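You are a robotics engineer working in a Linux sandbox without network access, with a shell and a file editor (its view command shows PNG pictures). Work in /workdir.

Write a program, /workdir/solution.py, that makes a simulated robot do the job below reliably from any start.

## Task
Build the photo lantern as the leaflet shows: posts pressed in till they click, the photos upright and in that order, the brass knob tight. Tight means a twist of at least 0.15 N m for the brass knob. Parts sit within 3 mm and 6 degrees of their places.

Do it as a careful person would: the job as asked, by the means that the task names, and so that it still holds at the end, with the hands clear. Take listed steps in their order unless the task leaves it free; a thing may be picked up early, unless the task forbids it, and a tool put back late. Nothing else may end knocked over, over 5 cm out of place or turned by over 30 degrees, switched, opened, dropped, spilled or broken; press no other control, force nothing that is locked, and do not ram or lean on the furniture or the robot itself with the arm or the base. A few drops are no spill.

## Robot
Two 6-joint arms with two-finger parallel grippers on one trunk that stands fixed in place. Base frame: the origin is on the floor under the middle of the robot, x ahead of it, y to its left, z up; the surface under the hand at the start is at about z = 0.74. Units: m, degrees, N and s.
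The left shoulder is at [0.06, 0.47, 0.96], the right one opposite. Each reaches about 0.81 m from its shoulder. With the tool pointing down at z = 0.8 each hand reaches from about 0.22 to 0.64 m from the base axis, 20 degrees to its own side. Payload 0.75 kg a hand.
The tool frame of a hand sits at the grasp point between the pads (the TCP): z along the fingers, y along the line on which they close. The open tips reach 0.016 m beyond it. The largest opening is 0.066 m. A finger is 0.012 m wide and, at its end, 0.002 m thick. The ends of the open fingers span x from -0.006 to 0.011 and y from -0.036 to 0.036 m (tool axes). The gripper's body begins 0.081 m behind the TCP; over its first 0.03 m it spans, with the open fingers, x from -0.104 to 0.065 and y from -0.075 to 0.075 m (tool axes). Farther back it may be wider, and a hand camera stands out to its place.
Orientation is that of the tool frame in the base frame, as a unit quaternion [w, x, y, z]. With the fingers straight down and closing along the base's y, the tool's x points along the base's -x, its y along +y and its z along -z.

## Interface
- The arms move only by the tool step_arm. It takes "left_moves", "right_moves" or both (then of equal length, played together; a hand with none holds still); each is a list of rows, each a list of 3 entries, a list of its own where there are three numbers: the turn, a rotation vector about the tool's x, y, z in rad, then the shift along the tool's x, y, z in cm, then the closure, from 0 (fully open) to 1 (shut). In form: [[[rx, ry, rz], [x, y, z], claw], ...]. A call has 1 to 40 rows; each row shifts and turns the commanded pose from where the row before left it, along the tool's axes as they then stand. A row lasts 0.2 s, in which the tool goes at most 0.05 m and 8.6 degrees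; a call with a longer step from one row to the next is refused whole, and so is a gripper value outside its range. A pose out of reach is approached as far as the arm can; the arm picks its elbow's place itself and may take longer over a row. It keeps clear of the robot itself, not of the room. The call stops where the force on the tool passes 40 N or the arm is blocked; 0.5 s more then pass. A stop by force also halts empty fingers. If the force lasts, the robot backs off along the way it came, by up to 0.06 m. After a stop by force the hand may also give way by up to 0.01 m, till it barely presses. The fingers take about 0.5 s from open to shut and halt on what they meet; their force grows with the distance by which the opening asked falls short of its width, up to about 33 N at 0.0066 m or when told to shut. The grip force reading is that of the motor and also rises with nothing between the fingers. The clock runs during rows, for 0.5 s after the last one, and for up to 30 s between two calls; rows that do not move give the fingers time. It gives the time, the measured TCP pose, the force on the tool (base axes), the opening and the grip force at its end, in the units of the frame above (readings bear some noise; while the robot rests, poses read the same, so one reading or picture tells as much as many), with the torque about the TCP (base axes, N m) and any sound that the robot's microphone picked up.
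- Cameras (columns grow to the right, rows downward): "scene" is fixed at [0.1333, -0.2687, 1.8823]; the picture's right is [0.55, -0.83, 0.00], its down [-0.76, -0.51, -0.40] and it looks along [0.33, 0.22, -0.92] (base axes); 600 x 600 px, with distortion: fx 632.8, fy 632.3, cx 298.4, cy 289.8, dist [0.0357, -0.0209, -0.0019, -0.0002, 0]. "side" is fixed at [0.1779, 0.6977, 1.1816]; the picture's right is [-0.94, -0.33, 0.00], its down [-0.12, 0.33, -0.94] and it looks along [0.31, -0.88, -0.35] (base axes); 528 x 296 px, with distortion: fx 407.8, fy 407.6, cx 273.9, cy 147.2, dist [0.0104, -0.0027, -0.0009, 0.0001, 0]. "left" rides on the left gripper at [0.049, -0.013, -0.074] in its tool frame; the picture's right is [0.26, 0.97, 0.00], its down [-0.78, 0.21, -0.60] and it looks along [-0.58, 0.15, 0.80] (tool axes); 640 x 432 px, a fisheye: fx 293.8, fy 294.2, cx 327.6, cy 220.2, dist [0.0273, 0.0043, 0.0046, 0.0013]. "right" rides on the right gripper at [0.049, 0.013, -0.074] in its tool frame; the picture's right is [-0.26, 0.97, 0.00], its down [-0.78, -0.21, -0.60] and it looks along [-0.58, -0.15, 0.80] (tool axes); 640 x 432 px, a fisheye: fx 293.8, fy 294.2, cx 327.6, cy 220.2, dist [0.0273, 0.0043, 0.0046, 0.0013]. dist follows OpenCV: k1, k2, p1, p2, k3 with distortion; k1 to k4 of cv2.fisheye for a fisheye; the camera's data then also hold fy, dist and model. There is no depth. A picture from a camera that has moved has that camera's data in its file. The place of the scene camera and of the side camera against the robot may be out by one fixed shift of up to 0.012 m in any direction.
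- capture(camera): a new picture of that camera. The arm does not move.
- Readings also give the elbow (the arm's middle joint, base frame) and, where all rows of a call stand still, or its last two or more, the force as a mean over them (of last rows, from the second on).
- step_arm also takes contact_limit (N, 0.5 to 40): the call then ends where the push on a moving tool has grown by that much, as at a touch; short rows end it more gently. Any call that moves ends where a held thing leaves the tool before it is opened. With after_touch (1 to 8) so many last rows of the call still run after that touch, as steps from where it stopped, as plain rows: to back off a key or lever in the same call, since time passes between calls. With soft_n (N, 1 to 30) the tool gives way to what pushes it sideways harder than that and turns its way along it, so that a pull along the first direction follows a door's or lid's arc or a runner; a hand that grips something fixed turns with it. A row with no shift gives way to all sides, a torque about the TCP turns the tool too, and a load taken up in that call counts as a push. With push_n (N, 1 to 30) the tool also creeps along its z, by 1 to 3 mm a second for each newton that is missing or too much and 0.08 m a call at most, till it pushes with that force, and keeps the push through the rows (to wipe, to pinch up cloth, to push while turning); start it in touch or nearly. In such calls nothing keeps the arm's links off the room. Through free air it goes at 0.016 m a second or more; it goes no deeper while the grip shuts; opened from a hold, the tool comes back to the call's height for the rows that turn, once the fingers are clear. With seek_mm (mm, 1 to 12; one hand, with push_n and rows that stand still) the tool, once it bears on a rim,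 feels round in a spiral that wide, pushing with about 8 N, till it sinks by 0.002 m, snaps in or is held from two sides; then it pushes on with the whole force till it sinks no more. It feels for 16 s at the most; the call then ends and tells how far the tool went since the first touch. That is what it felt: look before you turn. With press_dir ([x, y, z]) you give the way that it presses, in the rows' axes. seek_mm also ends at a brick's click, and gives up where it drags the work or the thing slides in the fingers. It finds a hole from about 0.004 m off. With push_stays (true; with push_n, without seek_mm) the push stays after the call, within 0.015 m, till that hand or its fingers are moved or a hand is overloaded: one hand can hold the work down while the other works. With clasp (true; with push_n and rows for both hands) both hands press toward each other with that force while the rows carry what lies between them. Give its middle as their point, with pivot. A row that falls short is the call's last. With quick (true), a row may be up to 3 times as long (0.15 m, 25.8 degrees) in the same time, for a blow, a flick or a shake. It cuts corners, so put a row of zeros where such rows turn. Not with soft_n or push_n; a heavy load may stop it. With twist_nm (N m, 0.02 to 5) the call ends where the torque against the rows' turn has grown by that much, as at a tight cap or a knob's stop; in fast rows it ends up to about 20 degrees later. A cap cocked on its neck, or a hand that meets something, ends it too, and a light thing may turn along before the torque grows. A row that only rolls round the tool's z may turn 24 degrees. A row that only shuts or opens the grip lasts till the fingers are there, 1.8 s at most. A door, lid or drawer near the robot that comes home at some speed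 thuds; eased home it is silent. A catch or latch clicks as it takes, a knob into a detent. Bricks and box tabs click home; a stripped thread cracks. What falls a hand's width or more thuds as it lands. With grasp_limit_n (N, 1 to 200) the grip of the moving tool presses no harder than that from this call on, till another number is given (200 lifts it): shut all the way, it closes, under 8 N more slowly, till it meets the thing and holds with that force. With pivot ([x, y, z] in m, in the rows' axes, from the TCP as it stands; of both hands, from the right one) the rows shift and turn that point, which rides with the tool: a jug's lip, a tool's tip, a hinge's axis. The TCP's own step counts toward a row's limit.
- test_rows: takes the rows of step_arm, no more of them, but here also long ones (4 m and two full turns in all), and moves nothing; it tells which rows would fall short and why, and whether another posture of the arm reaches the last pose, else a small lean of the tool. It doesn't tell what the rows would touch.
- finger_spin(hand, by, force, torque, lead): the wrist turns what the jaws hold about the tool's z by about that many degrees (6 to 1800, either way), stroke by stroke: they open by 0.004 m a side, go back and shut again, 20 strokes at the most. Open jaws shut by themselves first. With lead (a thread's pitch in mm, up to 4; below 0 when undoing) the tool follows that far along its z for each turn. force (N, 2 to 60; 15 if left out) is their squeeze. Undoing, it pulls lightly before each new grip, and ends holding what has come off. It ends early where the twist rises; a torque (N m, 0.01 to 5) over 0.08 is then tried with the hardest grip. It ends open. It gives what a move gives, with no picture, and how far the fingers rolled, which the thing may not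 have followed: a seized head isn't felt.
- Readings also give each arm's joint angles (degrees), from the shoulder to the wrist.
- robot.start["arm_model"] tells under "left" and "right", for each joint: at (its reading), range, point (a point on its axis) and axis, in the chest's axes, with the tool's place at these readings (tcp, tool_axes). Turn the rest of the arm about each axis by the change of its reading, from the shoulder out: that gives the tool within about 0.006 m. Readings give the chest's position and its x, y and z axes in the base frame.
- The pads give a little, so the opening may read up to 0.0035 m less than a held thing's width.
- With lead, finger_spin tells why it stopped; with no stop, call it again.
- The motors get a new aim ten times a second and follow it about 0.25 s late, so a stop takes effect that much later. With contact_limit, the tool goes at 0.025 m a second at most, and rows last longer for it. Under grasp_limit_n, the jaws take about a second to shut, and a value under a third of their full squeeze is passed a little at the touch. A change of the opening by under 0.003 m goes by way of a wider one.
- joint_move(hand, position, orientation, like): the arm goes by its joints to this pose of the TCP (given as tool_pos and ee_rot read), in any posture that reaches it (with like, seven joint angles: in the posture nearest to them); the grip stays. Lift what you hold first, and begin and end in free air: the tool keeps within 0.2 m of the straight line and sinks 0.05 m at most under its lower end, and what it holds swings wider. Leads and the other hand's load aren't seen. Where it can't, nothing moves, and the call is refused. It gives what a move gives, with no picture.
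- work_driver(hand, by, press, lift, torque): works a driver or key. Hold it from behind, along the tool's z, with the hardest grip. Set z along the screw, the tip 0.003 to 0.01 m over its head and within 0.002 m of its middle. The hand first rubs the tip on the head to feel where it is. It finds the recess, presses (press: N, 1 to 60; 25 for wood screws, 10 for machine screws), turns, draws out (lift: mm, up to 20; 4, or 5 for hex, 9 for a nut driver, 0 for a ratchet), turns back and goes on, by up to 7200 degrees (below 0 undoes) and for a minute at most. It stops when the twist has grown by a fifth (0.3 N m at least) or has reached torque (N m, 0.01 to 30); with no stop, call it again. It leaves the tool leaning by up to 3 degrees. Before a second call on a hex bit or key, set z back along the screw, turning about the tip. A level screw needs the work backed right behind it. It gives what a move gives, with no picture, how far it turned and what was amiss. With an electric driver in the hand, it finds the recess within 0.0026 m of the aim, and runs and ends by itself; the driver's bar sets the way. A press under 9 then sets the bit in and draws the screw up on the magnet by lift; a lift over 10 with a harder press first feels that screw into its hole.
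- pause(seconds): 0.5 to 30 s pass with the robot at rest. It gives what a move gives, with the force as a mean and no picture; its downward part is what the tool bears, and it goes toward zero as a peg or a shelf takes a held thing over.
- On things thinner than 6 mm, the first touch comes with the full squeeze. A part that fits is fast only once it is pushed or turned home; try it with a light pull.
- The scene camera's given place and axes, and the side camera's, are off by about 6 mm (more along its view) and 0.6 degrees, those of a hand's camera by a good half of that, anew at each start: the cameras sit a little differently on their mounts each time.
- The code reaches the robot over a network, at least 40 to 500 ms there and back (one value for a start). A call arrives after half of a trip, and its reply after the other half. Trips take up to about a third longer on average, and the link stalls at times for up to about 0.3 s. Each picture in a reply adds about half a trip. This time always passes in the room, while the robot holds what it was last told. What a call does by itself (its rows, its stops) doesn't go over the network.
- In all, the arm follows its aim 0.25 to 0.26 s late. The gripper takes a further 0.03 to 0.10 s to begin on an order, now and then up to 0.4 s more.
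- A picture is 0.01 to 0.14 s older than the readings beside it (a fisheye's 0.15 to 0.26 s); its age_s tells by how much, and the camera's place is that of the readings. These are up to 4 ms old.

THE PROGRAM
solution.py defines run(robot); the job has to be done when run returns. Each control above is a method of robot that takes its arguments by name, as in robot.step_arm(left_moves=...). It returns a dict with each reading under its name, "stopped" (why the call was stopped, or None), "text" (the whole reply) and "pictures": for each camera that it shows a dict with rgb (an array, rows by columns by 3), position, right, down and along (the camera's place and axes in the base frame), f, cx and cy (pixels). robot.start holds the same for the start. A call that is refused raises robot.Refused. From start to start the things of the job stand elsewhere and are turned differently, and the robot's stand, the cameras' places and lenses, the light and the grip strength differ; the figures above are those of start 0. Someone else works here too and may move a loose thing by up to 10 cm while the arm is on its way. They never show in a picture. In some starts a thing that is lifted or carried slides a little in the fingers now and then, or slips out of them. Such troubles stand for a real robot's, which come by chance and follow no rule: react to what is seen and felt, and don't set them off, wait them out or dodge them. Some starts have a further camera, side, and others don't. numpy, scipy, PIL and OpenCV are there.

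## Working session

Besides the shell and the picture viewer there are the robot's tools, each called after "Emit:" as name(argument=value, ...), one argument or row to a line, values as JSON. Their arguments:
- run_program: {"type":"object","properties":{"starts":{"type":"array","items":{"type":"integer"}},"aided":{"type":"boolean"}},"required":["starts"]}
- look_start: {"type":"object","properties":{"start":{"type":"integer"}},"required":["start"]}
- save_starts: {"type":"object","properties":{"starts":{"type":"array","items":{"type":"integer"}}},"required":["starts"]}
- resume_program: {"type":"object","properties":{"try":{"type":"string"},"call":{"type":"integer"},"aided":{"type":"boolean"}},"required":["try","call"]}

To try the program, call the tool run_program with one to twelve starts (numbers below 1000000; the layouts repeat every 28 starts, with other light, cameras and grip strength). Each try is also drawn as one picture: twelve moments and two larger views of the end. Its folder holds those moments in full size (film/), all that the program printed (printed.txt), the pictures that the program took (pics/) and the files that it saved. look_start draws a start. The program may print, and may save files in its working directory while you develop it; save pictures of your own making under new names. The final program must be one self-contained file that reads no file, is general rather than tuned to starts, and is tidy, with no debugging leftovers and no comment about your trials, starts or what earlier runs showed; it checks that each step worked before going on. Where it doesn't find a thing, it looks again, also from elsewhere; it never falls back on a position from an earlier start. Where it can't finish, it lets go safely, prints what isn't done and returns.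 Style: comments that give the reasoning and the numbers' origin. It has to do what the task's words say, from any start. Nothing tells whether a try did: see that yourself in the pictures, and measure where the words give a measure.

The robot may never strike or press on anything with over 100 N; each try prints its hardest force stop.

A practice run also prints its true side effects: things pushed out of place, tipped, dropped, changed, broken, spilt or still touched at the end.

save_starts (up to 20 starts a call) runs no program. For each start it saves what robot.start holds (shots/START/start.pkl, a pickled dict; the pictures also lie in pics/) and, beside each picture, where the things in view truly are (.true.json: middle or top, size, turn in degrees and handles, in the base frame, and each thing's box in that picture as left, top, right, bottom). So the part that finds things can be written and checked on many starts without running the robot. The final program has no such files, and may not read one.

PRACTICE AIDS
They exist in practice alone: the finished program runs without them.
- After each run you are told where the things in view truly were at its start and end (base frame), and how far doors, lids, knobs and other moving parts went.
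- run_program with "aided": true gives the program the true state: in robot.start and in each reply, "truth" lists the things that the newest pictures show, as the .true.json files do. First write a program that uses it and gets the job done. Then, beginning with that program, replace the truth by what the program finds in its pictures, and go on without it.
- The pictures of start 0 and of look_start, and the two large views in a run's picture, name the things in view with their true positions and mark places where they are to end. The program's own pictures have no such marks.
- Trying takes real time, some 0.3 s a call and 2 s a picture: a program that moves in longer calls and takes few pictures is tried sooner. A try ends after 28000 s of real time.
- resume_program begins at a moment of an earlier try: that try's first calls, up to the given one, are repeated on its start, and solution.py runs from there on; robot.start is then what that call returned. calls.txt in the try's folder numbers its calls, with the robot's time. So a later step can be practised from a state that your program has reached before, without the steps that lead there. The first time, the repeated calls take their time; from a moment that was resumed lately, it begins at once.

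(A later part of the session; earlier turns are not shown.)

```bash
cd /workdir && cat src/50* src/70*
```

```text
# ---------------------------------------------------------------------------
# One arm: its kinematics, its joints' friction, and how far it truly is from its readings
# ---------------------------------------------------------------------------

# Links (m) and the upper arm's bend, from robot.start["arm_model"].
UPPER_ARM, FOREARM, HAND, BEND = 0.3059, 0.300, 0.1997, 11.23 * DEG
STRETCH = 0.603  # shoulder to wrist at most, which leaves the elbow bent by 11 degrees
# The joints' ranges less a margin. The wrist stays bent, so that its two rolls never line up.
LOWEST = np.array([-120, -85, 20, -150, 10, -168]) * DEG
HIGHEST = np.array([120, 66, 165, 150, 120, 168]) * DEG
# A joint moves only once its command leads it by its sag plus or minus its friction (measured by
# moving to and fro). The sag is per metre of level distance from the joint to the tool.
SAG = np.array([0, 2.8, 1.2, 2, 2, 0]) * DEG
FRICTION = np.array([0.14, 1.18, 0.41, 0.08, 0.22, 0.1]) * DEG
# The tool wanders by 0.4 mm while it moves in rows up to this long, and by three times as much in rows of 30 mm.
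GENTLE = 5 * MM
WANDER = spread(0.4, 0.1)
OPEN = 0.066
TOUCH = 22  # N; above all that the joints' friction shows in the force reading
MARGINAL = 10  # the cost of what can only just be done; ordinary costs are about 1
LOCAL = slice(-6, None)  # the error terms that hold only near the present posture


class Trouble(Exception):
    """A step didn't go as planned."""


class Arm:
    def __init__(self, robot, side):
        self.robot, self.side = robot, side
        start = robot.start
        self.shoulder = np.add(start["chest position"], start["arm_model"][side]["point"][1])
        self.signs = np.array([-1, 1, 1, -1, 1, -1] if side == "left" else [1] * 6)
        self.claw, self.clicked = 0.0, False
        self.load = self.grip = None  # the thing in the fingers and its pose in the tool's frame
        self.friction = FRICTION
        count = self.error_terms(HIGHEST).shape[1]
        self.errors, self.doubt = np.zeros(count), np.eye(count)
        self.read(start)
        self.aim = self.balanced(self.q)  # the joint angles of the commanded pose, as far as they are known
        self.view, self.looked_from = None, self.q
        self.mount = inverse(self.reading) @ camera_pose(start["pictures"][side])

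    # -- Kinematics

    def chain(self, q):
        """The poses of upper arm, forearm and tool, and the tool's Jacobian."""
        waist = turn(q[0] * Z)
        upper = pose(self.shoulder, waist @ turn((q[1] + BEND) * Y))
        fore = pose(carry(upper, UPPER_ARM * Z), waist @ turn((q[1] + q[2]) * Y))
        wrist, rolled = carry(fore, FOREARM * Z), fore[:3, :3] @ turn(q[3] * Z)
        axes = rolled @ turn(q[4] * Y) @ turn(q[5] * Z)
        tool = pose(wrist + HAND * axes[:, 2], axes)
        about = np.array([Z, waist[:, 1], waist[:, 1], fore[:3, 2], rolled[:, 1], axes[:, 2]])
        levers = tool[:3, 3] - np.array([self.shoulder, self.shoulder, fore[:3, 3], wrist, wrist, wrist])
        return upper, fore, tool, np.c_[np.cross(about, levers), about].T

    def joints_for(self, reading):
        """The joint angles for a pose as read (stretched at most to STRETCH), and the stretch it asks."""
        to = carry(reading, -HAND * Z) - self.shoulder
        length = np.clip(norm(to), 0.1, STRETCH)
        elbow = np.arccos((length ** 2 - UPPER_ARM ** 2 - FOREARM ** 2) / (2 * UPPER_ARM * FOREARM))
        shoulder = np.arccos(to[2] / norm(to)) - np.arctan2(FOREARM * np.sin(elbow), UPPER_ARM + FOREARM * np.cos(elbow))
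        waist = np.arctan2(to[1], to[0])
        rest = (turn(waist * Z) @ turn((shoulder + elbow) * Y)).T @ reading[:3, :3]
        return np.array([waist, shoulder - BEND, elbow + BEND, np.arctan2(rest[1, 2], rest[0, 2]),
                         tilt_of(rest), np.arctan2(rest[2, 1], -rest[2, 0])]), norm(to)

    def error_terms(self, q):
        """How each unknown error, at its usual size, takes the true tool away from the read one."""
        _, _, tool, jacobian = self.chain(q)
        zeros = jacobian * np.array([0.7, 0.7, 0.7, 2.5, 2.5, 2.5]) * DEG    # the joints' zero marks
        bending = -jacobian[:, 1:5] * jacobian[2, 1:5] * 2 * DEG             # links that give under their weight
        hand = both(tool[:3, :3]) @ spread(5, 1) ** 0.5                      # the hand on its flange
        stand = np.c_[np.eye(6)[:, :3] * (13 * MM, 13 * MM, 2 * MM),         # the shoulder against the board
                      np.r_[np.cross(Z, tool[:3, 3] - 0.45 * X), Z] * 0.7 * DEG]
        return np.c_[zeros, bending, hand, stand, spread(0.7, 0.15) ** 0.5]

    def tool_at(self, q):
        return nudged(self.chain(q)[2], self.error_terms(q) @ self.errors)

    def solve(self, tool, rounds=3):
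        """The joint angles that truly put the tool at that pose, and the stretch it asks."""
        q, stretch = self.joints_for(tool)
        for _ in range(rounds):
            q, stretch = self.joints_for(nudged(tool, -self.error_terms(q) @ self.errors))
        return q, stretch

    def strain(self, tool):
        """How awkward a pose is: about 1 near a limit, MARGINAL at it, infinite beyond."""
        if self.joints_for(tool)[1] > STRETCH + 0.05:
            return np.inf
        q, stretch = self.solve(tool, 1)
        spare = np.minimum(q - LOWEST, HIGHEST - q)[[1, 3, 4, 5]].min()
        if stretch > STRETCH + MM or spare < -DEG:
            return np.inf
        return (max(0, stretch - STRETCH + 0.035) / 0.03) ** 2 + max(0, 1 - spare / (20 * DEG)) ** 2 \
            + 0.04 * (q[3] ** 2 + q[5] ** 2) + MARGINAL * (stretch > STRETCH - 6 * MM or spare < 3 * DEG)

    def hand(self, tool, width, margin=-0.3 * MM):
        """The two fingers and the palm."""
        fingers = [Thing("finger", FINGERS[s], tool @ pose(s * width / 2 * Y), margin=margin) for s in FINGERS]
        return fingers + [Thing("palm", PALM, tool, margin=margin)]

    def links(self, q):
        return [Thing("link", LINK, at) for at in self.chain(q)[:2]]

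    def body(self, margin=0.0):
        return self.hand(self.tool, self.width, margin) + self.links(self.q)

    # -- What the readings and the camera tell

    def read(self, reply):
        def value(name):
            return np.array(reply[f"{self.side}_{name}"])

        self.width, self.force, self.torque = float(value("width")), value("contact_force"), value("torque")
        self.reading = pose(value("tool_pos"), Rotation.from_quat(np.roll(value("ee_rot"), -1)).as_matrix())
        # The joints read to 0.1 degrees, which is 1 mm at the hand; the pose fills in the rest.
        q = value("joint angles")[[0, 1, 3, 4, 5, 6]] * self.signs * DEG
        _, _, tool, jacobian = self.chain(q)
        weighted = jacobian.T @ np.linalg.inv(spread(0.04, 0.04))
        self.q = q + np.linalg.solve(weighted @ jacobian + np.eye(6) / (0.1 * DEG) ** 2, weighted @ gap(self.reading, tool))
        self.follow()

    def follow(self):
        self.tool = self.tool_at(self.q)
        if self.load:
            now = self.tool @ self.grip
            self.load.cov = turned_cov(self.load.cov, now[:3, :3] @ self.load.pose[:3, :3].T)
            self.load.pose = now

    def grips(self, part):
        """Whether the opening fits the part; the pads give by about 1 mm."""
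        return abs(self.width + MM - part.width) < min(0.4 * part.width, 4 * MM)

    def snap(self):
        """A view from the hand's camera, and the covariance of the tool's pose in it."""
        self.call("pause", seconds=0.5)  # a picture is up to 0.26 s old
        picture = self.robot.capture(camera=self.side)["pictures"][self.side]
        fading = np.ones(len(self.errors))
        fading[LOCAL] = 0.9 * np.exp(-norm(self.q - self.looked_from) / (25 * DEG))
        self.errors = self.errors * fading
        self.doubt = self.doubt * np.outer(fading, fading) + np.diag(1 - fading ** 2)
        self.looked_from = self.q
        self.follow()
        self.view = View(picture, self.tool, self.mount)
        self.view.riders = self.hand(np.eye(4), self.width, 1.2 * MM)[:2]
        return self.view, self.tool_cov()

    def imagined_view(self, tool):
        """The camera with the open hand at that pose; its picture means nothing."""
        view = copy.copy(self.view)
        view.anchor, view.riders = tool, self.hand(np.eye(4), OPEN)[:2]
        return view

    def tool_cov(self):
        terms = self.error_terms(self.q)
        return terms @ self.doubt @ terms.T

    def unsure(self):
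        """About how far the tool may be from where it is thought to be."""
        return np.trace(self.tool_cov()[:3, :3]) ** 0.5

    def forget(self):
        self.doubt = 0.75 * self.doubt + 0.25 * np.eye(len(self.doubt))

    def learn(self, tool, cov):
        """A Kalman update of the errors, from the tool's pose and covariance after a fit."""
        before = self.tool_cov()
        gain = self.doubt @ self.error_terms(self.q).T @ np.linalg.inv(before)
        as_read = self.chain(self.q)[2]
        self.errors = self.errors + gain @ (gap(tool, as_read) - gap(self.tool, as_read))
        self.doubt = self.doubt + gain @ (cov - before) @ gain.T
        self.follow()

    def find_camera(self, picture):
        """The camera sits a few millimetres off its stated place: the fingers' edges tell where."""
        view = View(picture, np.eye(4), self.mount)
        fit = view.find_self(self.hand(np.eye(4), self.width)[:2], spread(3.4, 0.25))
        self.mount = view.camera
        return fit.share()

    # -- Moving

    def call(self, name, **arguments):
        reply = getattr(self.robot, name)(**arguments)
        self.read(reply)
        self.clicked = self.clicked or "snap" in reply["text"].partition("heard")[2]
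        return reply

    def balanced(self, q):
        """The command that just carries the arm's weight at these joint angles."""
        return q + SAG * self.chain(q)[3][2]

    def play(self, path, rest=0, free=True, pace=GENTLE, **options):
        """Goes through joint angles, with each joint's command led past its friction.

        In free air, a joint that ends off its goal shows that its lead was misjudged.
        In touch (free is False) it is being held back, and nothing is learnt from it.
        """
        rows, goal, sense = [], self.q, np.zeros(6)
        now = self.chain(self.aim)[2]
        for q in path:
            moves = abs(q - goal) > 0.02 * DEG
            sense, goal = np.where(moves, np.sign(q - goal), sense), np.where(moves, q, goal)
            self.aim = self.balanced(goal) + sense * self.friction
            before, now = now, self.chain(self.aim)[2]
            rows += rows_for(inverse(before) @ now, self.claw, pace)
        rows += rows_for(np.eye(4), self.claw, pace) * rest
        for first in range(0, len(rows), 40):
            reply = self.call("step_arm", **{self.side + "_moves": rows[first:first + 40]}, **options)
            if reply["stopped"] or "out of reach" in reply["text"]:
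                self.aim = self.balanced(self.q)
                raise Trouble(reply["stopped"] or "out of reach")
        if free and len(path):
            # A miss within the tool's wander is mostly chance, so only a part of it counts.
            to_joints = np.linalg.inv(self.chain(goal)[3])
            miss, wander = goal - self.q, 2 * np.diag(to_joints @ WANDER @ to_joints.T) ** 0.5
            chance = np.clip(miss, -wander, wander)
            self.aim = self.aim - miss + 0.6 * chance
            self.friction = np.clip(self.friction + 0.08 * sense * chance, FRICTION / 2, FRICTION * 2)
        return reply

    def glide(self, tool, step=8 * MM, **options):
        """Along a straight line, easing in and out."""
        change = gap(tool, self.tool)
        shares = eased(max(norm(change[:3]), 0.15 * norm(change[3:])) / step)
        path = [self.solve(nudged(self.tool, share * change))[0] for share in shares]
        return self.play(path, pace=max(GENTLE, 1.1 * step), **options)

    def settle(self, tool, point=np.zeros(3), sideways=0.6 * MM, height=1.5 * MM, angle=0.8 * DEG, tries=8):
        """Small steps, till the point (in the tool's frame) is where that pose of the tool puts it."""
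        for _ in range(tries):
            miss = gap(tool @ pose(point), self.tool @ pose(point))
            if norm(miss[:2]) < sideways and abs(miss[2]) < height and norm(miss[3:]) < angle:
                return True
            if norm(self.force) > TOUCH:
                self.relax()
                break
            step = self.solve(tool)[0] - self.q
            self.play([self.q + np.clip(step, -3 * DEG, 3 * DEG)])
        return False

    def relax(self):
        """Brings the command back to where the hand is, so that it presses on nothing."""
        self.play([self.q], free=False)

    def set_width(self, width):
        self.claw = float(np.clip(1 - width / OPEN, 0, 1))
        self.play([], rest=2)


def rows_for(step, claw, pace):
    """Rows for step_arm that make this step, each no longer than pace and within a row's limit of 8.6 degrees."""
    about = turn_vector(step[:3, :3])
    count = int(max(norm(step[:3, 3]) / pace, norm(about) / (8.3 * DEG))) + 1
    return [[(about / count).tolist(), (turn(-about * i / count) @ step[:3, 3] * 100 / count).tolist(), claw]
            for i in range(count)]


def eased(steps):
    """Shares of a way that is so many full steps long, with shorter steps at both ends."""
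    count = int(np.ceil(steps + min(steps, 2)))
    speed = np.minimum(np.minimum(np.arange(count), np.arange(count)[::-1]) + 1, 3)
    return np.cumsum(speed) / speed.sum() if count else np.ones(1)


# ---------------------------------------------------------------------------
# Planning: which hand holds a part how, where to build, and where to put a part aside
# ---------------------------------------------------------------------------

LOOSE = 8 * MM  # the fingers open this much wider than a part to let go of it
RELAY = 2.5     # the cost of putting a part down and taking it up again


def opening(part):
    return min(OPEN, part.width + 22 * MM)


def cheapest(choices):
    return min(choices, key=lambda choice: choice[0])


def routes(takes, ends):
    """What a part's way costs: direct, with a change of hold, and from one hand to the other by way of the board.

    takes and ends are the costs at its two ends, by arm and hold.
    """
    return (takes + ends).min(), (takes.min(1) + ends.min(1)).min() + RELAY, takes.min() + ends.min() + 2.5 * RELAY


def facing(arm, part, at, grasp):
    """The part's ways round at that pose; first those in which the hand leans toward its shoulder."""
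    toward = (arm.shoulder - at[:3, 3]) * (1, 1, 0)
    return part.turns[np.argsort(-(at @ part.turns @ grasp)[:, :3, 0] @ toward)]


class Planner(Bench):
    def effort(self, arm, part, tool, lift, width, limit=np.inf):
        """How awkward it is to have the hand at a part, also so much higher, and to come and go along the fingers."""
        poses, strain = (shifted(tool, lift * Z), tool, tool @ pose(-part.approach * Z)), 0.0
        for at in poses:
            strain = max(strain, arm.strain(at))
            if strain >= limit:
                return np.inf
        *fingers, palm = arm.hand(tool, width)
        ground = min(*map(self.height, fingers), self.height(palm) - 5 * MM)
        room = min(self.room(arm, at, width, (part,), 15 * MM) for at in poses)
        if ground < -1.5 * MM or room <= 0:
            return np.inf
        return strain + 2 * (1 - room / (15 * MM)) ** 2 + MARGINAL * (ground < 0.5 * MM or room < 2 * MM)

    def best_grasp(self, arm, part, hold):
        """The cost of taking the part so from its best side, and the grasp: the tool's pose against the part."""
        best, lift = (np.inf, None), self.lift_for(part)
        for grasp in facing(arm, part, part.pose, hold.tool) @ hold.tool:
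            best = cheapest([best, (self.effort(arm, part, part.pose @ grasp, lift, opening(part), best[0]), grasp)])
        return best[0] + hold.cost, best[1]

    def best_end(self, arm, part, grasp, place, clear):
        """The cost, the way round and the drop that are best for bringing the part to a place in this grasp."""
        best = np.inf, None, None
        for drop, way in itertools.product(part.drops, facing(arm, part, place, grasp)):
            cost = self.effort(arm, part, shifted(place @ way @ grasp, drop * Z), clear - drop, part.width + LOOSE, best[0])
            best = cheapest([best, (cost + drop / (10 * MM), way, drop)])
        return best

    def off_seat(self, part):
        """Where the part is against its seat, in the base's axes."""
        return (inverse(self.base.pose) @ part.pose)[:3, 3] - part.seat[:3, 3]

    def lift_for(self, part):
        """How far the part has to rise before it can go sideways."""
        off = self.off_seat(part)
        return max(LIFT, part.clear - off[2]) if norm(off[:2]) < 20 * MM else LIFT

    # -- Tables of costs, by arm and hold

    def table(self, part, cost):
        return np.array([[cost(arm, hold) for hold in part.holds] for arm in self.arms])

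    def takes(self, part):
        return self.table(part, lambda arm, hold: self.best_grasp(arm, part, hold)[0])

    def ends(self, part, place=None):
        """For putting the part down at a place, or else for building it in."""
        at, clear = (self.base.pose @ part.seat, part.clear) if place is None else (place, LIFT)
        return self.table(part, lambda arm, hold: self.best_end(arm, part, hold.tool, at, clear)[0]
                          if place is not None or hold in part.fitting_holds else np.inf)

    def rough(self, part, at, holds):
        """A quick estimate that counts only the reach."""
        return self.table(part, lambda arm, hold: arm.strain(at @ facing(arm, part, at, hold.tool)[0] @ hold.tool)
                          if hold in holds else np.inf)

    def rough_ends(self, part, seat):
        return self.rough(part, shifted(seat, (part.clear + 20 * MM) * Z), part.fitting_holds)

    def choose(self, part, costs):
        """The arm and grasp for the cheapest entry."""
        if costs.min() == np.inf:
            raise Trouble(f"no hand can bring the {part.name} there")
        i, j = np.unravel_index(costs.argmin(), costs.shape)
        return self.arms[i], self.best_grasp(self.arms[i], part, part.holds[j])[1]

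    @contextlib.contextmanager
    def when_due(self, part, spot=np.eye(4)):
        """Imagines the bench at this part's turn, with the lantern at that spot (or out of the way)."""
        kept = [other.own for other in self.parts]
        for earlier in self.parts[:self.parts.index(part)]:
            earlier.pose = spot @ earlier.seat
        try:
            yield
        finally:
            for other, own in zip(self.parts, kept):
                other.own = own

    def free_places(self, part, path, axes=np.eye(3)):
        """Where the part could lie, clear of the base along its path, and the room round it there.

        These are on the board, or in line with it near its ends, where parts of the kit may lie anyway.
        """
        others = [self.board, self.leaflet, *(other for other in self.parts if other is not part)]
        others += [self.base.at(at) for at in path]
        half = abs(part.shape.skin @ axes[:2].T).max() + 8 * MM
        for x, y in itertools.product(np.arange(-0.15, 0.151, 0.025), np.arange(-0.5, 0.501, 0.025)):
            if abs(x) + half < BOARD_HALF[0] * MM and abs(abs(y) - BOARD_HALF[1] * MM) > half:
                at = laid(part.shape, self.board.pose @ pose((x, y, 0), axes), self.board)
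                room = min(part.at(at).distance(other, 80 * MM) for other in others)
                if room > 15 * MM:
                    yield at, room

    def handy_places(self, part, arm, axes, count):
        """A few free places, apart from each other, with plenty of room and at an easy reach."""
        def cost(place):
            at, room = place
            reach, astray = norm((at[:3, 3] - arm.shoulder)[:2]), norm(beyond_board(self.board, at[:3, 3]))
            return abs(reach - 0.35) + 0.3 * norm(gap(at, part.pose)[:2]) + 2 * astray - 2 * room

        chosen = []
        for at, _ in sorted(self.free_places(part, [], axes), key=cost):
            if len(chosen) < count and all(norm(gap(at, other)[:2]) > 60 * MM for other in chosen):
                chosen.append(at)
        return chosen

    def best_tipping(self, part):
        """Where to put a toppled part next: upright, or else on its side in a way from which it can be stood up."""
        takes, best = self.takes(part), (np.inf, None)
        for i, arm in enumerate(self.arms):
            if takes[i].min() < best[0]:
                stands = self.handy_places(part, arm, np.eye(3), 4) if part in self.strewn else [part.source]
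                for yaw in range(0, 360, 45) if part is self.cowl else ():  # from this tilt it tips over by itself
                    stands += self.handy_places(part, arm, tipped(yaw, 66), 1)
                ends = [self.ends(part, at)[i] + RELAY * tilt_of(at) for at in stands]
                best = cheapest([best, *(((takes[i] + end).min(), at) for end, at in zip(ends, stands))])
                for yaw in range(0, 360, 45):
                    if stands and takes[i].min() + 2 * RELAY < best[0] and part is not self.cowl:
                        for at in self.handy_places(part, arm, tipped(yaw, 90), 2):
                            there = self.ends(part, at)[i]
                            best = cheapest([best, ((takes[i] + there).min() + (there + ends).min() + RELAY, at)])
        note("   tipping cost", round(best[0], 1))
        return best[1]

    def best_place(self, part, path):
        """The free place from which the part is best built in, with the lantern at the path's end."""
        takes = self.takes(part)
        with self.when_due(part, path[-1]):
            ends = self.ends(part)
        guesses = []
        for at, room in self.free_places(part, path):
            there = self.rough(part, shifted(at, part.approach * Z), part.holds)
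            extra = 2 * norm(gap(at, part.pose)[:2]) - min(room / (40 * MM), 1)
            guesses.append(((takes + there).min() + min(routes(there, ends)[:2]) + extra, extra, at))
        best, tried = (np.inf, None), [part.pose]
        for guess, cost, at in sorted(guesses, key=lambda guess: guess[0]):
            if guess + 0.7 < best[0] and min(norm(at[:2, 3] - other[:2, 3]) for other in tried) > 30 * MM:
                tried.append(at)
                cost += (takes + self.ends(part, at)).min()
                if cost < best[0]:
                    with self.when_due(part, path[-1]):
                        part.pose = at
                        best = cheapest([best, (cost + min(routes(self.takes(part), ends)[:2]), at)])
        note("   place cost", round(best[0], 1), len(tried))
        return best[1]

    # -- Where to build. Both hands reach over the lantern only in a small patch in front of the robot.

    def takes_when_due(self, parts):
        takes = {}
        for part in parts:
            with self.when_due(part):
                takes[part] = self.takes(part)
        return takes

    def photo_cost(self, spot, takes):
        """The cost of putting in all photos with the base there, and the best side for the first."""
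        ends = [self.rough_ends(self.photos[0], spot @ side) for side in SIDES]
        return min((sum((takes[photo] + ends[(first + i) % 4]).min() for i, photo in enumerate(self.photos)), first)
                   for first in range(4))

    def spots(self):
        """Costs and poses of the spots on the board to build at, the best first."""
        post = self.posts[0]
        takes = self.takes_when_due([post, *self.photos, *self.strewn])
        note("TAKES", {p.name[:3]: round(float(t.min()), 1) for p, t in takes.items() if t.min() > 2})

        @functools.cache
        def other_cost(x, y):
            middle = upright(x, y, BOARD_Z)
            corners = carry(middle, np.array(square(CORNER, BASE_TOP)) * MM)
            cost = max((takes[post] + self.rough_ends(post, pose(corner))).min() for corner in corners)
            for part in self.strewn:  # one that is out of reach for now mustn't rule out every spot
                cost += min(routes(np.minimum(takes[part], 3 * MARGINAL), self.rough_ends(part, middle @ part.seat)))
            return cost

        nearest = max(0.32, self.board.pose[0, 3] - (BOARD_HALF[0] - 71) * MM)
        places = itertools.product(nearest + np.arange(4) * 0.012, np.arange(-0.072, 0.073, 0.012), np.arange(-42, 43, 7))
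        spots = []
        for spot in (self.base.pose, *(upright(x, y, BOARD_Z, yaw * DEG) for x, y, yaw in places)):
            cost = other_cost(*spot[:2, 3]) + (spot is not self.base.pose)
            if cost < np.inf and norm(beyond_board(self.board, carry(spot, np.array(square(56, 0)) * MM))).max() == 0:
                spots.append((cost + self.photo_cost(spot, takes)[0], spot))
        return sorted(spots, key=lambda spot: spot[0])

    def slide_to(self, spot):
        """The cost, the base's poses and the parts in the way, for the best way to slide the base to the spot."""
        start = np.r_[self.base.pose[:2, 3], BOARD_Z, yaw_of(self.base.pose)]
        change = np.r_[spot[:3, 3], yaw_of(spot)] - start
        change[3] = wrap(change[3], 90 * DEG)
        count = int((norm(change[:2]) + 0.08 * abs(change[3])) / 0.03) + 2
        best = np.inf, None, None
        for (x, y), yaw in itertools.product(((0.5, 0.5), (0, 1), (1, 0)), (0.5, 0, 1)):
            via = start + change * (x, y, 0, yaw)
            path = [upright(*at) for at in (*np.linspace(start, via, count), *np.linspace(via, start + change, count)[1:])]

            def meets(thing):
                wanted = min(12 * MM, self.base.distance(thing, 15 * MM) - 3 * MM)
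                return any(self.base.at(at).distance(thing, wanted) < wanted for at in path)

            if not any(map(meets, (self.board, *self.posts, *self.photos))):
                blockers = [part for part in self.strewn if meets(part)]
                best = cheapest([best, (RELAY * len(blockers) + 0.1 * abs(x - y), path, blockers)])
        return best

    def plan_slide(self):
        """The base's path to the best spot, and the parts that are in its way."""
        best = np.inf, None, None
        for cost, spot in self.spots()[:40]:
            if cost < best[0]:
                more, path, blockers = self.slide_to(spot)
                best = cheapest([best, (cost + more, path, blockers)])
        note("SPOT", round(best[0], 2), best[1] and ((best[1][-1][:2, 3] / MM).round(), round(wrap(yaw_of(best[1][-1]) / DEG, 90)), [p.name for p in best[2]]))
        if best[0] == np.inf:
            raise Trouble("the base can't be brought within reach of both hands")
        return best[1:]

    def sliding_grasp(self, path):
        """The arm and grasp that are best to slide the base along the path."""
        best = np.inf, None, None
        for arm, hold, way in itertools.product(self.arms, self.base.holds, self.base.turns):
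            cost, grasp = hold.cost, way @ hold.tool
            for at in (path[-1], *path[:-1:2]):
                if cost < best[0]:
                    cost = max(cost, hold.cost + self.effort(arm, self.base, at @ grasp, 0, opening(self.base)))
            best = cheapest([best, (cost, arm, grasp)])
        if best[0] == np.inf:
            raise Trouble("no hand can slide the base")
        return best[1:]
```

```bash
cd /workdir && cat src/60* src/45*
```

```text
# ---------------------------------------------------------------------------
# The bench: where everything is, and free ways between things
# ---------------------------------------------------------------------------

ROOM = 25 * MM      # kept free round a travelling hand; the soft arm strays about half as far
LIFT = 28 * MM      # twice the depth of the rack and the stands
SURE = 0.07         # a find scores this much more than it takes to keep a part in sight
DOUBTFUL = 0.18     # a score that chance seldom reaches
PARK = 0.32, 0.70, 1.03, 0  # beside the shoulder, out of the scene camera's sight of the board
# Places from which a hand overlooks the table, and its heading. y counts toward the arm's own side.
LOOKOUTS = (0.30, 0.40, 1.03, 0), (0.42, 0.33, 1.03, -90 * DEG), (0.28, 0.12, 1.05, 0), (0.46, 0.30, 1.05, 0)


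class Bench(Kit):
    def __init__(self, robot):
        super().__init__()
        self.robot, self.troubles = robot, (Trouble, robot.Refused)
        self.arms = self.right, self.left = Arm(robot, "right"), Arm(robot, "left")
        self.trunk = Thing("trunk", trunk_shape(), pose((self.left.shoulder + self.right.shoulder) / 2))
        self.scene = camera_pose(robot.start["pictures"]["scene"])
        for arm in self.arms:
            arm.find_camera(robot.start["pictures"][arm.side])

    def other(self, arm):
        return self.left if arm is self.right else self.right

    def resting(self):
        return [part for part in self.parts if part not in (self.left.load, self.right.load)]

    def placed(self):
        """The things whose places are known."""
        return [self.board, *(part for part in self.resting() if not (part.carrier or part).lost)]

    def group(self, part):
        return [part, *(other for other in self.parts if other.carrier is part)]

    # -- Seeing

    def look(self, arm, wanted=None, again=True):
        """Takes a picture with this hand, and brings the hand's pose and the parts' up to date.

        A part that should show but doesn't is marked as lost. For the wanted one, that is trouble.
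        """
        view, cov = arm.snap()
        other, things = self.other(arm), self.placed()
        blinds = other.body(3 * MM) + [part for part in self.parts if part not in (*things, arm.load)]
        if arm.load:
            self.check_grip(view, arm, things)
            view.riders.append(arm.load.at(arm.grip, 2 * MM))
        if arm.unsure() > 2.5 * MM:
            view.find_self(things, cov, blinds)
        priors = {part: (part.pose, part.cov + part.stir) for part in things[1:] if not part.carrier}
        fit = view.fit(things, {view: (arm.tool, cov), **priors}, blinds, (8, 4, 3))
        note_fit(fit)
        if max(fit.share(), fit.share(self.board) - 0.05) < SEEN and fit.count() > ENOUGH:
            for part, (at, _) in priors.items():
                part.pose = at
            arm.forget()
            if again:
                return self.look(arm, wanted, False)
            raise Trouble(f"the {arm.side} hand's picture doesn't show what it should")
        arm.learn(view.anchor, fit.cov[view])
        for part, (at, _) in priors.items():
            group, found, missing = self.group(part), fit, False
            if fit.count(*group) > ENOUGH and (part is wanted or fit.share(*group) < 0.4):
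                others = [thing for thing in things if thing not in group] + blinds
                found = view.track(group, part.stir, loosely(part.pose), others)
                missing = found.share() < part.faint
                note_fit(found, part)
            if missing:
                part.pose, part.lost = at, part is wanted or not (part.trusted or arm.load or other.load)
            elif fit.count(*group) > 8:
                part.cov = found.cov[part]
        if other.load:
            self.check_grip(view, other, things + other.body(1.2 * MM))
        if wanted and wanted.lost:
            raise Trouble(f"the {wanted.name} isn't where it was")
        if wanted and wanted.fallen and (seen := way_up(view, wanted, wanted.pose)) is not wanted.pose:
            wanted.pose = seen
            raise Trouble(f"the {wanted.name} lies the other way up")
        return view

    @staticmethod
    def check_grip(view, arm, things):
        """Finds the held part in the fingers. It can slide along their pads, and swing between them."""
        load, axes = arm.load, arm.tool[:3, :3]
        swing = np.r_[np.cross(axes[:, 1], load.pose[:3, 3] - carry(arm.tool, TIP)), axes[:, 1]]
        slips = np.c_[both(axes)[:, [0, 2]] * 3 * MM, swing * 4 * DEG]
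        found = view.track([load], spread(0.3, 0.15), slips @ slips.T + spread(0.5, 0.5), things)
        note_fit(found, load)
        if found.share() > load.faint:
            load.cov, arm.grip = found.cov[load], inverse(arm.tool) @ load.pose
        load.pose = arm.tool @ arm.grip

    def close_up(self, thing, arms, nearest=0.2, axis=None, slant=0):
        """A look at the thing from where one of these hands sees it largest, if there is such a place.

        With an axis, the line of sight is to make about that angle (degrees) with it.
        """
        def awkward(arm, tool):
            sight = carry(tool, arm.mount[:3, 3]) - thing.middle
            return 0 if axis is None else ((np.arccos(abs(sight @ axis) / norm(sight)) / DEG - slant) / 10) ** 2

        places = []
        for arm, heading, pitch, far in itertools.product(arms, range(0, 360, 20), (-25, 0, 20, 40, 60), (1, 1.3, 1.7)):
            # The camera sees best past the fingers about 22 degrees off their line.
            in_sight = arm.mount[:3, 3] + turn(-22 * DEG * Y) @ Z * nearest * far
            tool = pose(thing.middle - 10 * MM * Z, tipped(heading, -pitch) @ DOWN) @ pose(-in_sight)
            if (strain := arm.strain(tool)) < MARGINAL:
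                places.append((strain + 2 + awkward(arm, tool), arm, tool))
        best = np.inf, None, None
        for cost, arm, tool in [(awkward(arm, arm.tool), arm, arm.tool) for arm in arms] + best_first(places)[::-1]:
            if cost < best[0]:
                blinds = [other for other in self.placed() if other is not thing] + self.other(arm).body()
                pixels = arm.imagined_view(tool).marks([thing], blinds, 2).pixels
                area = cv2.contourArea(cv2.convexHull(pixels.astype(np.float32))) if len(pixels) else 0
                cost += (2800 * thing.radius) ** 2 / (area + 1)  # about 3 for a full view from close by
                if cost < best[0] and self.room(arm, tool, OPEN, enough=2 * ROOM, q=arm.solve(tool)[0]) > 1.6 * ROOM:
                    best = cost, arm, tool
        cost, arm, tool = best
        note("   close up", round(cost, 1), arm and (arm.side, (tool[:3, 3] / MM).round(), round(awkward(arm, tool), 1)))
        if cost < 4 * MARGINAL:
            if tool is not arm.tool:
                self.travel(arm, tool, OPEN)
            return self.look(arm, thing if thing in self.placed() else None)

    def scene_view(self):
        for arm in self.arms:
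            self.park(arm)
        return View(self.robot.capture(camera="scene")["pictures"]["scene"], self.scene)

    def views(self, scene):
        """One view of the table after another: the scene camera's, then the hands' from several places."""
        yield scene or self.scene_view()
        for place, arm in itertools.product(LOOKOUTS, self.arms):
            if not arm.load:
                if place not in LOOKOUTS[:2]:
                    self.park(self.other(arm))
                self.park(arm, place)
                with contextlib.suppress(Trouble):
                    yield self.look(arm)

    def find(self, view, part, likely):
        others = [self.leaflet, *self.placed()[1:]]
        if len(self.group(part)) > 1:
            return find_lantern(view, self.group(part), [self.board, *others])
        return find_part(view, part, self.board, others, [likely, self.landing(part)] if part.fallen else [likely])

    def examine(self, part, thing):
        """Sees how a fallen part lies near that stand-in: from above, then aslant. Returns a score and a stand-in."""
        views, finds, score = [], [], 0.0
        for slant in (0, 40):
            if view := self.close_up(thing, self.arms, 0.16, thing.pose[:3, 2] if slant else Z, slant):
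                views.append(view)
                finds = best_first(finds + self.find(view, part, thing.pose))
                finds = best_first([(agreement(views, thing, self.placed()), thing) for _, thing in finds[:40]])
                score, thing = finds[0]
                note("   close", part.name, (thing.middle / MM).round(), {round(tilt_of(t.pose) / DEG, -1) % 180: round(float(s), 2) for s, t in finds[::-1] if s > .8 * score})
                thing.pose = way_up(view, part, thing.pose)
                if score < DOUBTFUL:
                    break
        return score, thing

    def sightings(self, view, part, may_have_fallen):
        """Scores and stand-ins for the part in this view. For a fallen part, a hand goes to see each."""
        finds, visited = self.find(view, part, part.pose), []
        part.fallen |= may_have_fallen and finds[0][0] < part.faint + SURE
        if not part.fallen or part is self.base:
            yield finds[0]
            return
        for score, thing in finds:
            if score > DOUBTFUL and len(visited) < 3 and all(norm(thing.middle - at) > 40 * MM for at in visited):
                visited.append(thing.middle)
                with contextlib.suppress(Trouble):
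                    yield self.examine(part, thing)

    def search(self, scene=None, least=1):
        """Looks for all lost parts, in as many views as it takes. Returns the views."""
        found = {part: (0.0, None) for part in (self.base, *self.posts, *self.photos, *self.strewn) if part.lost}

        def accept(part, needed):
            score, thing = found[part]
            if part.lost and score > needed:
                part.trusted = norm(thing.middle - part.middle) < 5 * MM
                part.pose, part.lost = thing.pose, False
                part.cov = loosely(part.pose) / 4 + part.stir
            return not part.lost

        views = []
        for view in self.views(scene):
            views.append(view)
            for part in [part for part in found if part.lost]:
                for find in self.sightings(view, part, len(views) >= least):
                    note("   found", part.name, round(find[0], 2), (find[1].middle / MM).round(), round(tilt_of(find[1].pose) / DEG))
                    found[part] = best_first([found[part], find])[0]
                    if accept(part, part.faint + SURE):
                        break
            if not any(part.lost for part in found) and len(views) >= least:
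                break
        for part in found:  # such a find is tested from close by before the hand closes
            accept(part, DOUBTFUL)
        return views

    def landing(self, part):
        """Where the part comes to rest if it is let go over its seat. The knob stays on top of the thread."""
        return shifted(self.base.pose @ part.seat, part.entry * Z * (part is self.knob))

    def survey(self):
        """Finds the board, which sets the frame for everything else, and then the parts."""
        stands = [pose(np.array(place) * MM) for place in RACK_PLACES]
        stands += [pose(np.array(place) * MM, turn(-3 * DEG * Y)) for place in STAND_PLACES]  # photos lean a little
        standing = self.posts + self.photos
        for part, at in zip(standing, stands):
            part.carrier, part.own, part.lost = self.board, at, False
        view = self.scene_view()
        blinds = self.left.body(10 * MM) + self.right.body(10 * MM)
        if find_board(view, self.board, standing, blinds) < 0.25:
            self.board.pose = np.eye(4)
            raise Trouble("the project board isn't in sight")
        self.scene = view.anchor
        find_leaflet(view, self.leaflet, self.board, standing + blinds)
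        for part in standing:
            part.carrier, part.own = None, part.pose
            part.cov = spread((0.4, 0.4, 0.2), 1) if part in self.posts else spread((0.5, 1, 0.2), (0.2, 1, 0.5))
        # Two views from each hand, with the wrist rolled between them, also show how the arms err.
        name_photos(self.search(view, least=5), self.photos, self.board, self.parts)

    # -- Moving

    def room(self, arm, tool, width, without=(), enough=ROOM, q=None):
        """The least distance from the hand at this pose, or from what it holds, to anything else.

        With the joint angles q, the forearm, the other arm and the board's top count too.
        """
        movers = arm.hand(tool, width) + ([arm.load.at(tool @ arm.grip)] if arm.load not in (None, *without) else [])
        obstacles = [thing for thing in (self.board, self.leaflet, self.trunk, *self.resting()) if thing not in without]
        least = enough
        if q is not None:
            other = self.other(arm)
            movers.append(arm.links(q)[1])
            obstacles += other.body() + ([other.load] if other.load else [])
            least = min(least, *(carry(m.pose, m.shape.skin)[:, 2].min() - BOARD_Z for m in movers))
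        for mover, obstacle in itertools.product(movers, obstacles):
            least = mover.distance(obstacle, least) if least > 0 else least
        return least

    def height(self, thing):
        """Of the thing's lowest point over the board or the table."""
        skin = carry(thing.pose, thing.shape.skin)
        return (skin[:, 2] - np.where(norm(beyond_board(self.board, skin)) < 3 * MM, BOARD_Z, TABLE_Z)).min()

    def travel(self, arm, tool, width=None):
        """Takes the hand to a pose, as high over the table as it must."""
        wide = arm.width if width is None else max(arm.width, width)
        ends = [arm.tool, tool]
        rooms = [self.room(arm, end, wide, q=arm.solve(end)[0]) for end in ends]
        best = -np.inf, None
        for rise, back in ((None, 0), (0, 0), (0.04, 0), (0.08, 0), (0.04, 0.08), (0.13, 0), (0.08, 0.16),
                           (0.13, 0.08), (0.2, 0.05), (0.27, 0.1)):
            stations = [arm.q]
            for end in ends if rise is not None else ():
                inward = (arm.shoulder - end[:3, 3]) * (1, 1, 0)
                lift = max(ends[0][2, 3], ends[1][2, 3]) + rise - end[2, 3]
                over = shifted(end, lift * Z + back * inward / norm(inward))
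                stations.append(np.clip(arm.solve(over)[0], LOWEST, HIGHEST))
            path = self.through(arm, stations + [arm.solve(tool)[0]])
            spare = 0.0
            for q in path:
                at = arm.tool_at(q)
                wanted = min(ROOM, *(r - 2 * MM + 0.15 * norm(at[:3, 3] - end[:3, 3]) for r, end in zip(rooms, ends)))
                spare = min(spare, self.room(arm, at, wide, enough=max(wanted, MM), q=q) - wanted)
                if spare < best[0]:
                    break
            if spare > best[0]:
                best = spare, path
            if spare >= 0:
                break
        note("   travel", arm.side, rise, back, round(best[0], 4), len(best[1]), np.round(rooms, 3))
        if best[0] < -ROOM / 2:
            raise Trouble("no free way")
        if width is not None:
            arm.claw = 1 - width / OPEN
        arm.play(best[1], rest=1, pace=48 * MM)

    @staticmethod
    def through(arm, stations):
        """Rows' joint angles through the stations: 30 mm or 7 degrees a row."""
        fine = np.concatenate([np.linspace(a, b, 8) for a, b in zip(stations, stations[1:])])
        tools = [arm.chain(q)[2] for q in fine]
        steps = np.array([gap(a, b) for a, b in zip(tools[1:], tools)])
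        way = np.cumsum(np.r_[0, np.maximum(norm(steps[:, :3]) / 0.03, norm(steps[:, 3:]) / (7 * DEG))])
        return np.array([np.interp(eased(way[-1]) * way[-1], way, joint) for joint in fine.T]).T

    def park(self, arm, place=PARK):
        aside = upright(*place * np.tile((1, np.sign(arm.shoulder[1])), 2)) @ pose(axes=DOWN)
        if norm(gap(aside, arm.tool)) > 0.15:
            self.travel(arm, aside)


# ---------------------------------------------------------------------------
# Finding things anywhere in a picture: colour proposes places, edges decide
# ---------------------------------------------------------------------------

ASTRAY = 0.36  # m; what lies farther than this from the board isn't taken for a part of the kit


def tones(rgb):
    """Lightness, red against blue and green against both. Being logarithms, a colour cast only shifts them."""
    return np.log(rgb + 8) @ np.array([[1 / 3, 1, -0.5], [1 / 3, 0, 1], [1 / 3, -1, -0.5]], np.float32)


def table_grid(step, z):
    """Points over all the table that the arms can reach, rows along x."""
    x, y = np.meshgrid(np.arange(0.1, 0.9, step), np.arange(-0.8, 0.8, step), indexing="ij")
    return np.stack([x, y, np.full_like(x, z)], -1)


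def find_board(view, board, riders, blinds):
    """The board is a bluish oblong on warm wood. What stands on it tells which way round it lies."""
    step = 5 * MM
    grid = table_grid(step, BOARD_Z)
    pixels = view.project(grid)
    light, warmth, _ = np.moveaxis(tones(view.sample(view.image, pixels)), -1, 0)
    seen = view.inside(pixels) & (light > np.percentile(light, 75) - 0.9)  # the robot and the floor are darker
    cool, warm = np.percentile(warmth[seen], (5, 70))
    bluish = (np.clip((cool + warm - 2 * warmth) / (warm - cool + 1e-6), -1, 1) * seen).astype(np.float32)
    reach = np.arange(-85, 86) * step
    offsets = np.stack(np.meshgrid(reach, reach, 0, indexing="ij"), -1)[:, :, 0]
    guesses = []
    for yaw in np.arange(-90, 90, 3) * DEG:
        beyond = (abs(offsets @ turn(yaw * Z))[..., :2] - np.array(BOARD_HALF) * MM).max(-1)
        kernel = (beyond < 0) * np.where(beyond > -0.03, 1, 0.3) - ((beyond > 0) & (beyond < 0.03))
        score = cv2.filter2D(bluish, -1, kernel.astype(np.float32), borderType=cv2.BORDER_CONSTANT)
        guesses.append((score.max(), yaw, *grid.reshape(-1, 3)[score.argmax()]))
    _, yaw, *place = max(guesses)
    tries = []
    for way in (0, np.pi):
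        board.pose = upright(*place, yaw + way)
        fit = view.find_thing([board, *riders], spread((8, 8, 12), (0.5, 0.5, 1.5)), blinds)
        tries.append((fit.share(), board.pose))
    share, found = best_first(tries)[0]
    # The board lies level on the table: whatever else was seen is the camera's error.
    board.pose = upright(*found[:2, 3], BOARD_Z, yaw_of(found))
    view.anchor = board.pose @ inverse(found) @ view.anchor
    return share


def tones_against_board(view, board, others):
    """The picture's tones less the board's, which takes out the light's and the camera's colour."""
    points = carry(board.pose, np.random.default_rng(0).uniform(-1, 1, (1500, 3)) * (*BOARD_HALF, 0) * MM)
    points = points[view.inside(view.project(points))]
    points = points[~view.hidden(points, others)]
    picture = tones(view.image)
    if len(points) < 10:  # then the table fills the picture
        return picture - np.median(picture[picture[..., 0] > np.median(picture[..., 0])], 0) + (0.3, *WOOD[0][1:])
    return picture - np.median(view.sample(picture, view.project(points)[None])[0], 0)


def find_leaflet(view, leaflet, board, others):
    """It stands about 0.3 m behind the board's middle line, anywhere along it."""
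    tries = []
    for along in np.arange(-0.3, 0.31, 0.06):
        leaflet.pose = board.pose @ pose((0.3, along, TABLE_Z - BOARD_Z))
        fit = view.find_thing([leaflet], spread((12, 15, 1), (0.2, 0.2, 3)), others, 2)
        tries.append((fit.share(), leaflet.pose))
    share, leaflet.pose = best_first(tries)[0]
    return share


def beyond_board(board, points):
    """The level vectors from the nearest point of the board to these points."""
    own = carry(inverse(board.pose), points) * (1, 1, 0)
    half = np.array([*BOARD_HALF, 0]) * MM
    return (own - np.clip(own, -half, half)) @ board.pose[:3, :3].T


def laid(shape, at, board):
    """That pose let down on the board or on the table, or tilted across the board's edge."""
    skin = carry(at, shape.skin)
    low = skin[:, 2].min()
    middle = np.r_[carry(at, sum(shape.box) / 2)[:2], low]
    out, slope, level = beyond_board(board, middle), 0.0, BOARD_Z
    if norm(out):
        foot = (skin[skin[:, 2] < low + MM] - middle) @ out / norm(out) + norm(out)
        slope = (BOARD_Z - TABLE_Z) / foot.max() if foot.min() < 0 and foot.max() > 20 * MM else 0
        level = BOARD_Z - slope * norm(out) if slope else TABLE_Z
    tilt = turn(np.cross(Z, out) / (norm(out) + 1e-9) * np.arctan(slope))
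    return pose((*middle[:2], level), tilt) @ shifted(at, -middle)


def likeness(colours, tone):
    return np.exp(-0.5 * (((colours - tone[0]) / tone[1]) ** 2).mean(-1))


def find_part(view, part, board, others, likely=()):
    """Looks for the part at likely poses, and all over the table. Returns scores and stand-ins, the best first."""
    colours = tones_against_board(view, board, others)
    alike = likeness(colours, part.tone)
    alike *= np.minimum(alike / (likeness(colours, WOOD) + 1e-9), 1) ** 3
    alike = np.where(view.covered([board, *others]), np.minimum(alike, 0.3), alike)

    def colour_score(points):
        pixels = view.project(points)
        flat = pixels.reshape(-1, 2).astype(int).clip(0, np.array(alike.shape[::-1]) - 1)
        return (alike[flat[:, 1], flat[:, 0]].reshape(pixels.shape[:-1]) * view.inside(pixels)).mean(-1)

    # Cells of 10 mm are sifted by colour, and those that pass are searched for edges in steps of 2.5 mm.
    cells = table_grid(10 * MM, BOARD_Z).reshape(-1, 3)
    out = norm(beyond_board(board, cells))
    cells[out > 0, 2] = TABLE_Z
    cells = cells[(out < ASTRAY) & view.inside(view.project(cells))]
    fine = np.array(list(itertools.product((-3.75, -1.25, 1.25, 3.75), repeat=2))) @ (X, Y) * MM
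    guesses = []
    for axes in part.lies():
        rise = -(part.shape.skin @ axes[2]).min() * Z
        colour = colour_score(cells[:, None] + rise + part.shape.core @ axes.T)
        passed = np.flatnonzero(colour > max(0.2, 0.6 * colour.max(initial=0)))
        tiles = np.floor(cells[passed, :2] / 0.06) @ (1, 1000)
        for tile in np.unique(tiles):
            chosen = passed[tiles == tile]
            middle = cells[chosen].mean(0) + rise
            marks = view.marks([part.at(pose(middle, axes))], spacing=2).thinned(60)
            places = (cells[chosen, None] + rise + fine).reshape(-1, 3)
            pixels = view.project(marks.points + (places - middle)[:, None])
            score = view.edge_score(marks, pixels, 2) * np.repeat(colour[chosen], len(fine)) ** 0.5
            guesses.append((score.max(), pose(places[score.argmax()], axes)))
    guesses = [at for _, at in best_first(guesses)]
    guesses = [at for tilt in part.tilts for at in [at for at in guesses if round(tilt_of(at) / DEG) == tilt][:10]]
    finds = []

    def consider(at, fit, odds):
        stand_in = part.at(at)
        stand_in.cov, stand_in.odds = fit.cov[probe], odds * colour_score(carry(at, part.shape.core)) ** 0.5
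        if number < len(likely) or not any(stand_in.overlaps(other) for other in (board, *others)):
            finds.append((fit.share() * stand_in.odds, stand_in))

    for number, at in enumerate([*likely, *guesses]):
        probe = part.at(at)
        for _ in range(2):
            if number >= len(likely):
                probe.pose = laid(part.shape, pose(probe.pose[:3, 3], at[:3, :3]), board)
            fit = view.fit([probe], {probe: (probe.pose, loosely(probe.pose))}, [board, *others], (6, 3))
        consider(probe.pose, fit, 1)
        if part.fallen:  # it is less likely to lean on something
            fit = view.find_thing([probe], spread(4, 10), [board, *others], 3)
            consider(probe.pose, fit, 0.75)
    return best_first(finds)


def best_first(finds):
    return sorted(finds, key=lambda find: -find[0])


def agreement(views, thing, others):
    """Fits a stand-in from find_part to several views, whose cameras err by a millimetre. Returns its score."""
    shares = []
    for view in 2 * views:
        fit = view.fit([thing], {thing: (thing.pose, thing.cov + spread((1, 1, 0.3), 0.3))}, others, (6, 3))
        thing.cov = fit.cov[thing]
        shares.append(fit.share())
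    return np.mean(shares[len(views):]) * thing.odds


def way_up(view, part, at):
    """That pose, or the same upside down. Cowl and knob have one outline either way: only the hole tells."""
    def darkness(at):
        eye = carry(inverse(at), view.camera[:3, 3]) - part.waist * Z
        end = part.shape.box[int(eye[2] > 0)][2]
        points = carry(at, np.array([ring(radius * MM, end) for radius in (1, 2, 2.6, 5, 6)]))
        if abs(eye[2]) < 0.5 * norm(eye) or view.hidden(points[-1], []).any():
            return 0.0
        if not any(abs(part.shape.edges[part.shape.edges[:, 7] == HOLE, 2] - end) < MM):
            return 0.2  # between a smooth face, which gives 0 at most, and a hole, which gives 0.4 to 2
        grey = view.sample(view.image, view.project(points)).mean(-1) + 1
        return np.log(np.percentile(grey[3:], 10) / np.percentile(grey[:3], 30))

    flipped = at @ pose(2 * part.waist * Z, tipped(0, 180))
    note("   darkness", [(round(tilt_of(w) / DEG), round(float(darkness(w)), 2)) for w in (at, flipped)]) if 180 in part.tilts else None
    return flipped if 180 in part.tilts and darkness(flipped) > darkness(at) + 0.15 else at


def loosely(at):
    """The covariance of a pose that is only roughly known. What lies level stays level."""
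    level = abs(at[2, :3]).max() > np.cos(1.5 * DEG)
    return spread((4, 4, 0.1), (0.1, 0.1, 5)) if level else spread((4, 4, 1), (2, 2, 5))


def find_lantern(view, things, others):
    """Looks for the base, with what is built on it, round its last place. Returns what find_part does."""
    base, tries = things[0], []
    last = base.pose
    for yaw in np.arange(-45, 45, 15) * DEG:
        base.pose = upright(*last[:2, 3], BOARD_Z, yaw_of(last) + yaw)
        fit = view.find_thing(things, spread((40, 40, 0.1), (0.1, 0.1, 4)), others, 3)
        tries.append((fit.share(), base.at(base.pose)))
    base.pose = last
    return best_first(tries)


def name_photos(views, photos, board, others):
    """The frames differ only in colour: swaps their poses, so that each photo stands where its colour is."""
    votes = np.zeros((len(photos),) * 2)
    for view in views:
        colours = tones_against_board(view, board, others)
        for i, frame in enumerate(photos):
            points = carry(frame.pose, frame.shape.core)
            points = points[view.inside(view.project(points))]
            points = points[~view.hidden(points, [other for other in others if other is not frame])]
            if len(points):
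                seen = view.sample(colours, view.project(points)[None])
                votes[:, i] += [likeness(seen, photo.tone).sum() for photo in photos]
    order = max(itertools.permutations(range(len(photos))), key=lambda order: np.trace(votes[:, order]))
    for photo, at in zip(photos, [photos[i].pose for i in order]):
        photo.pose = at
```

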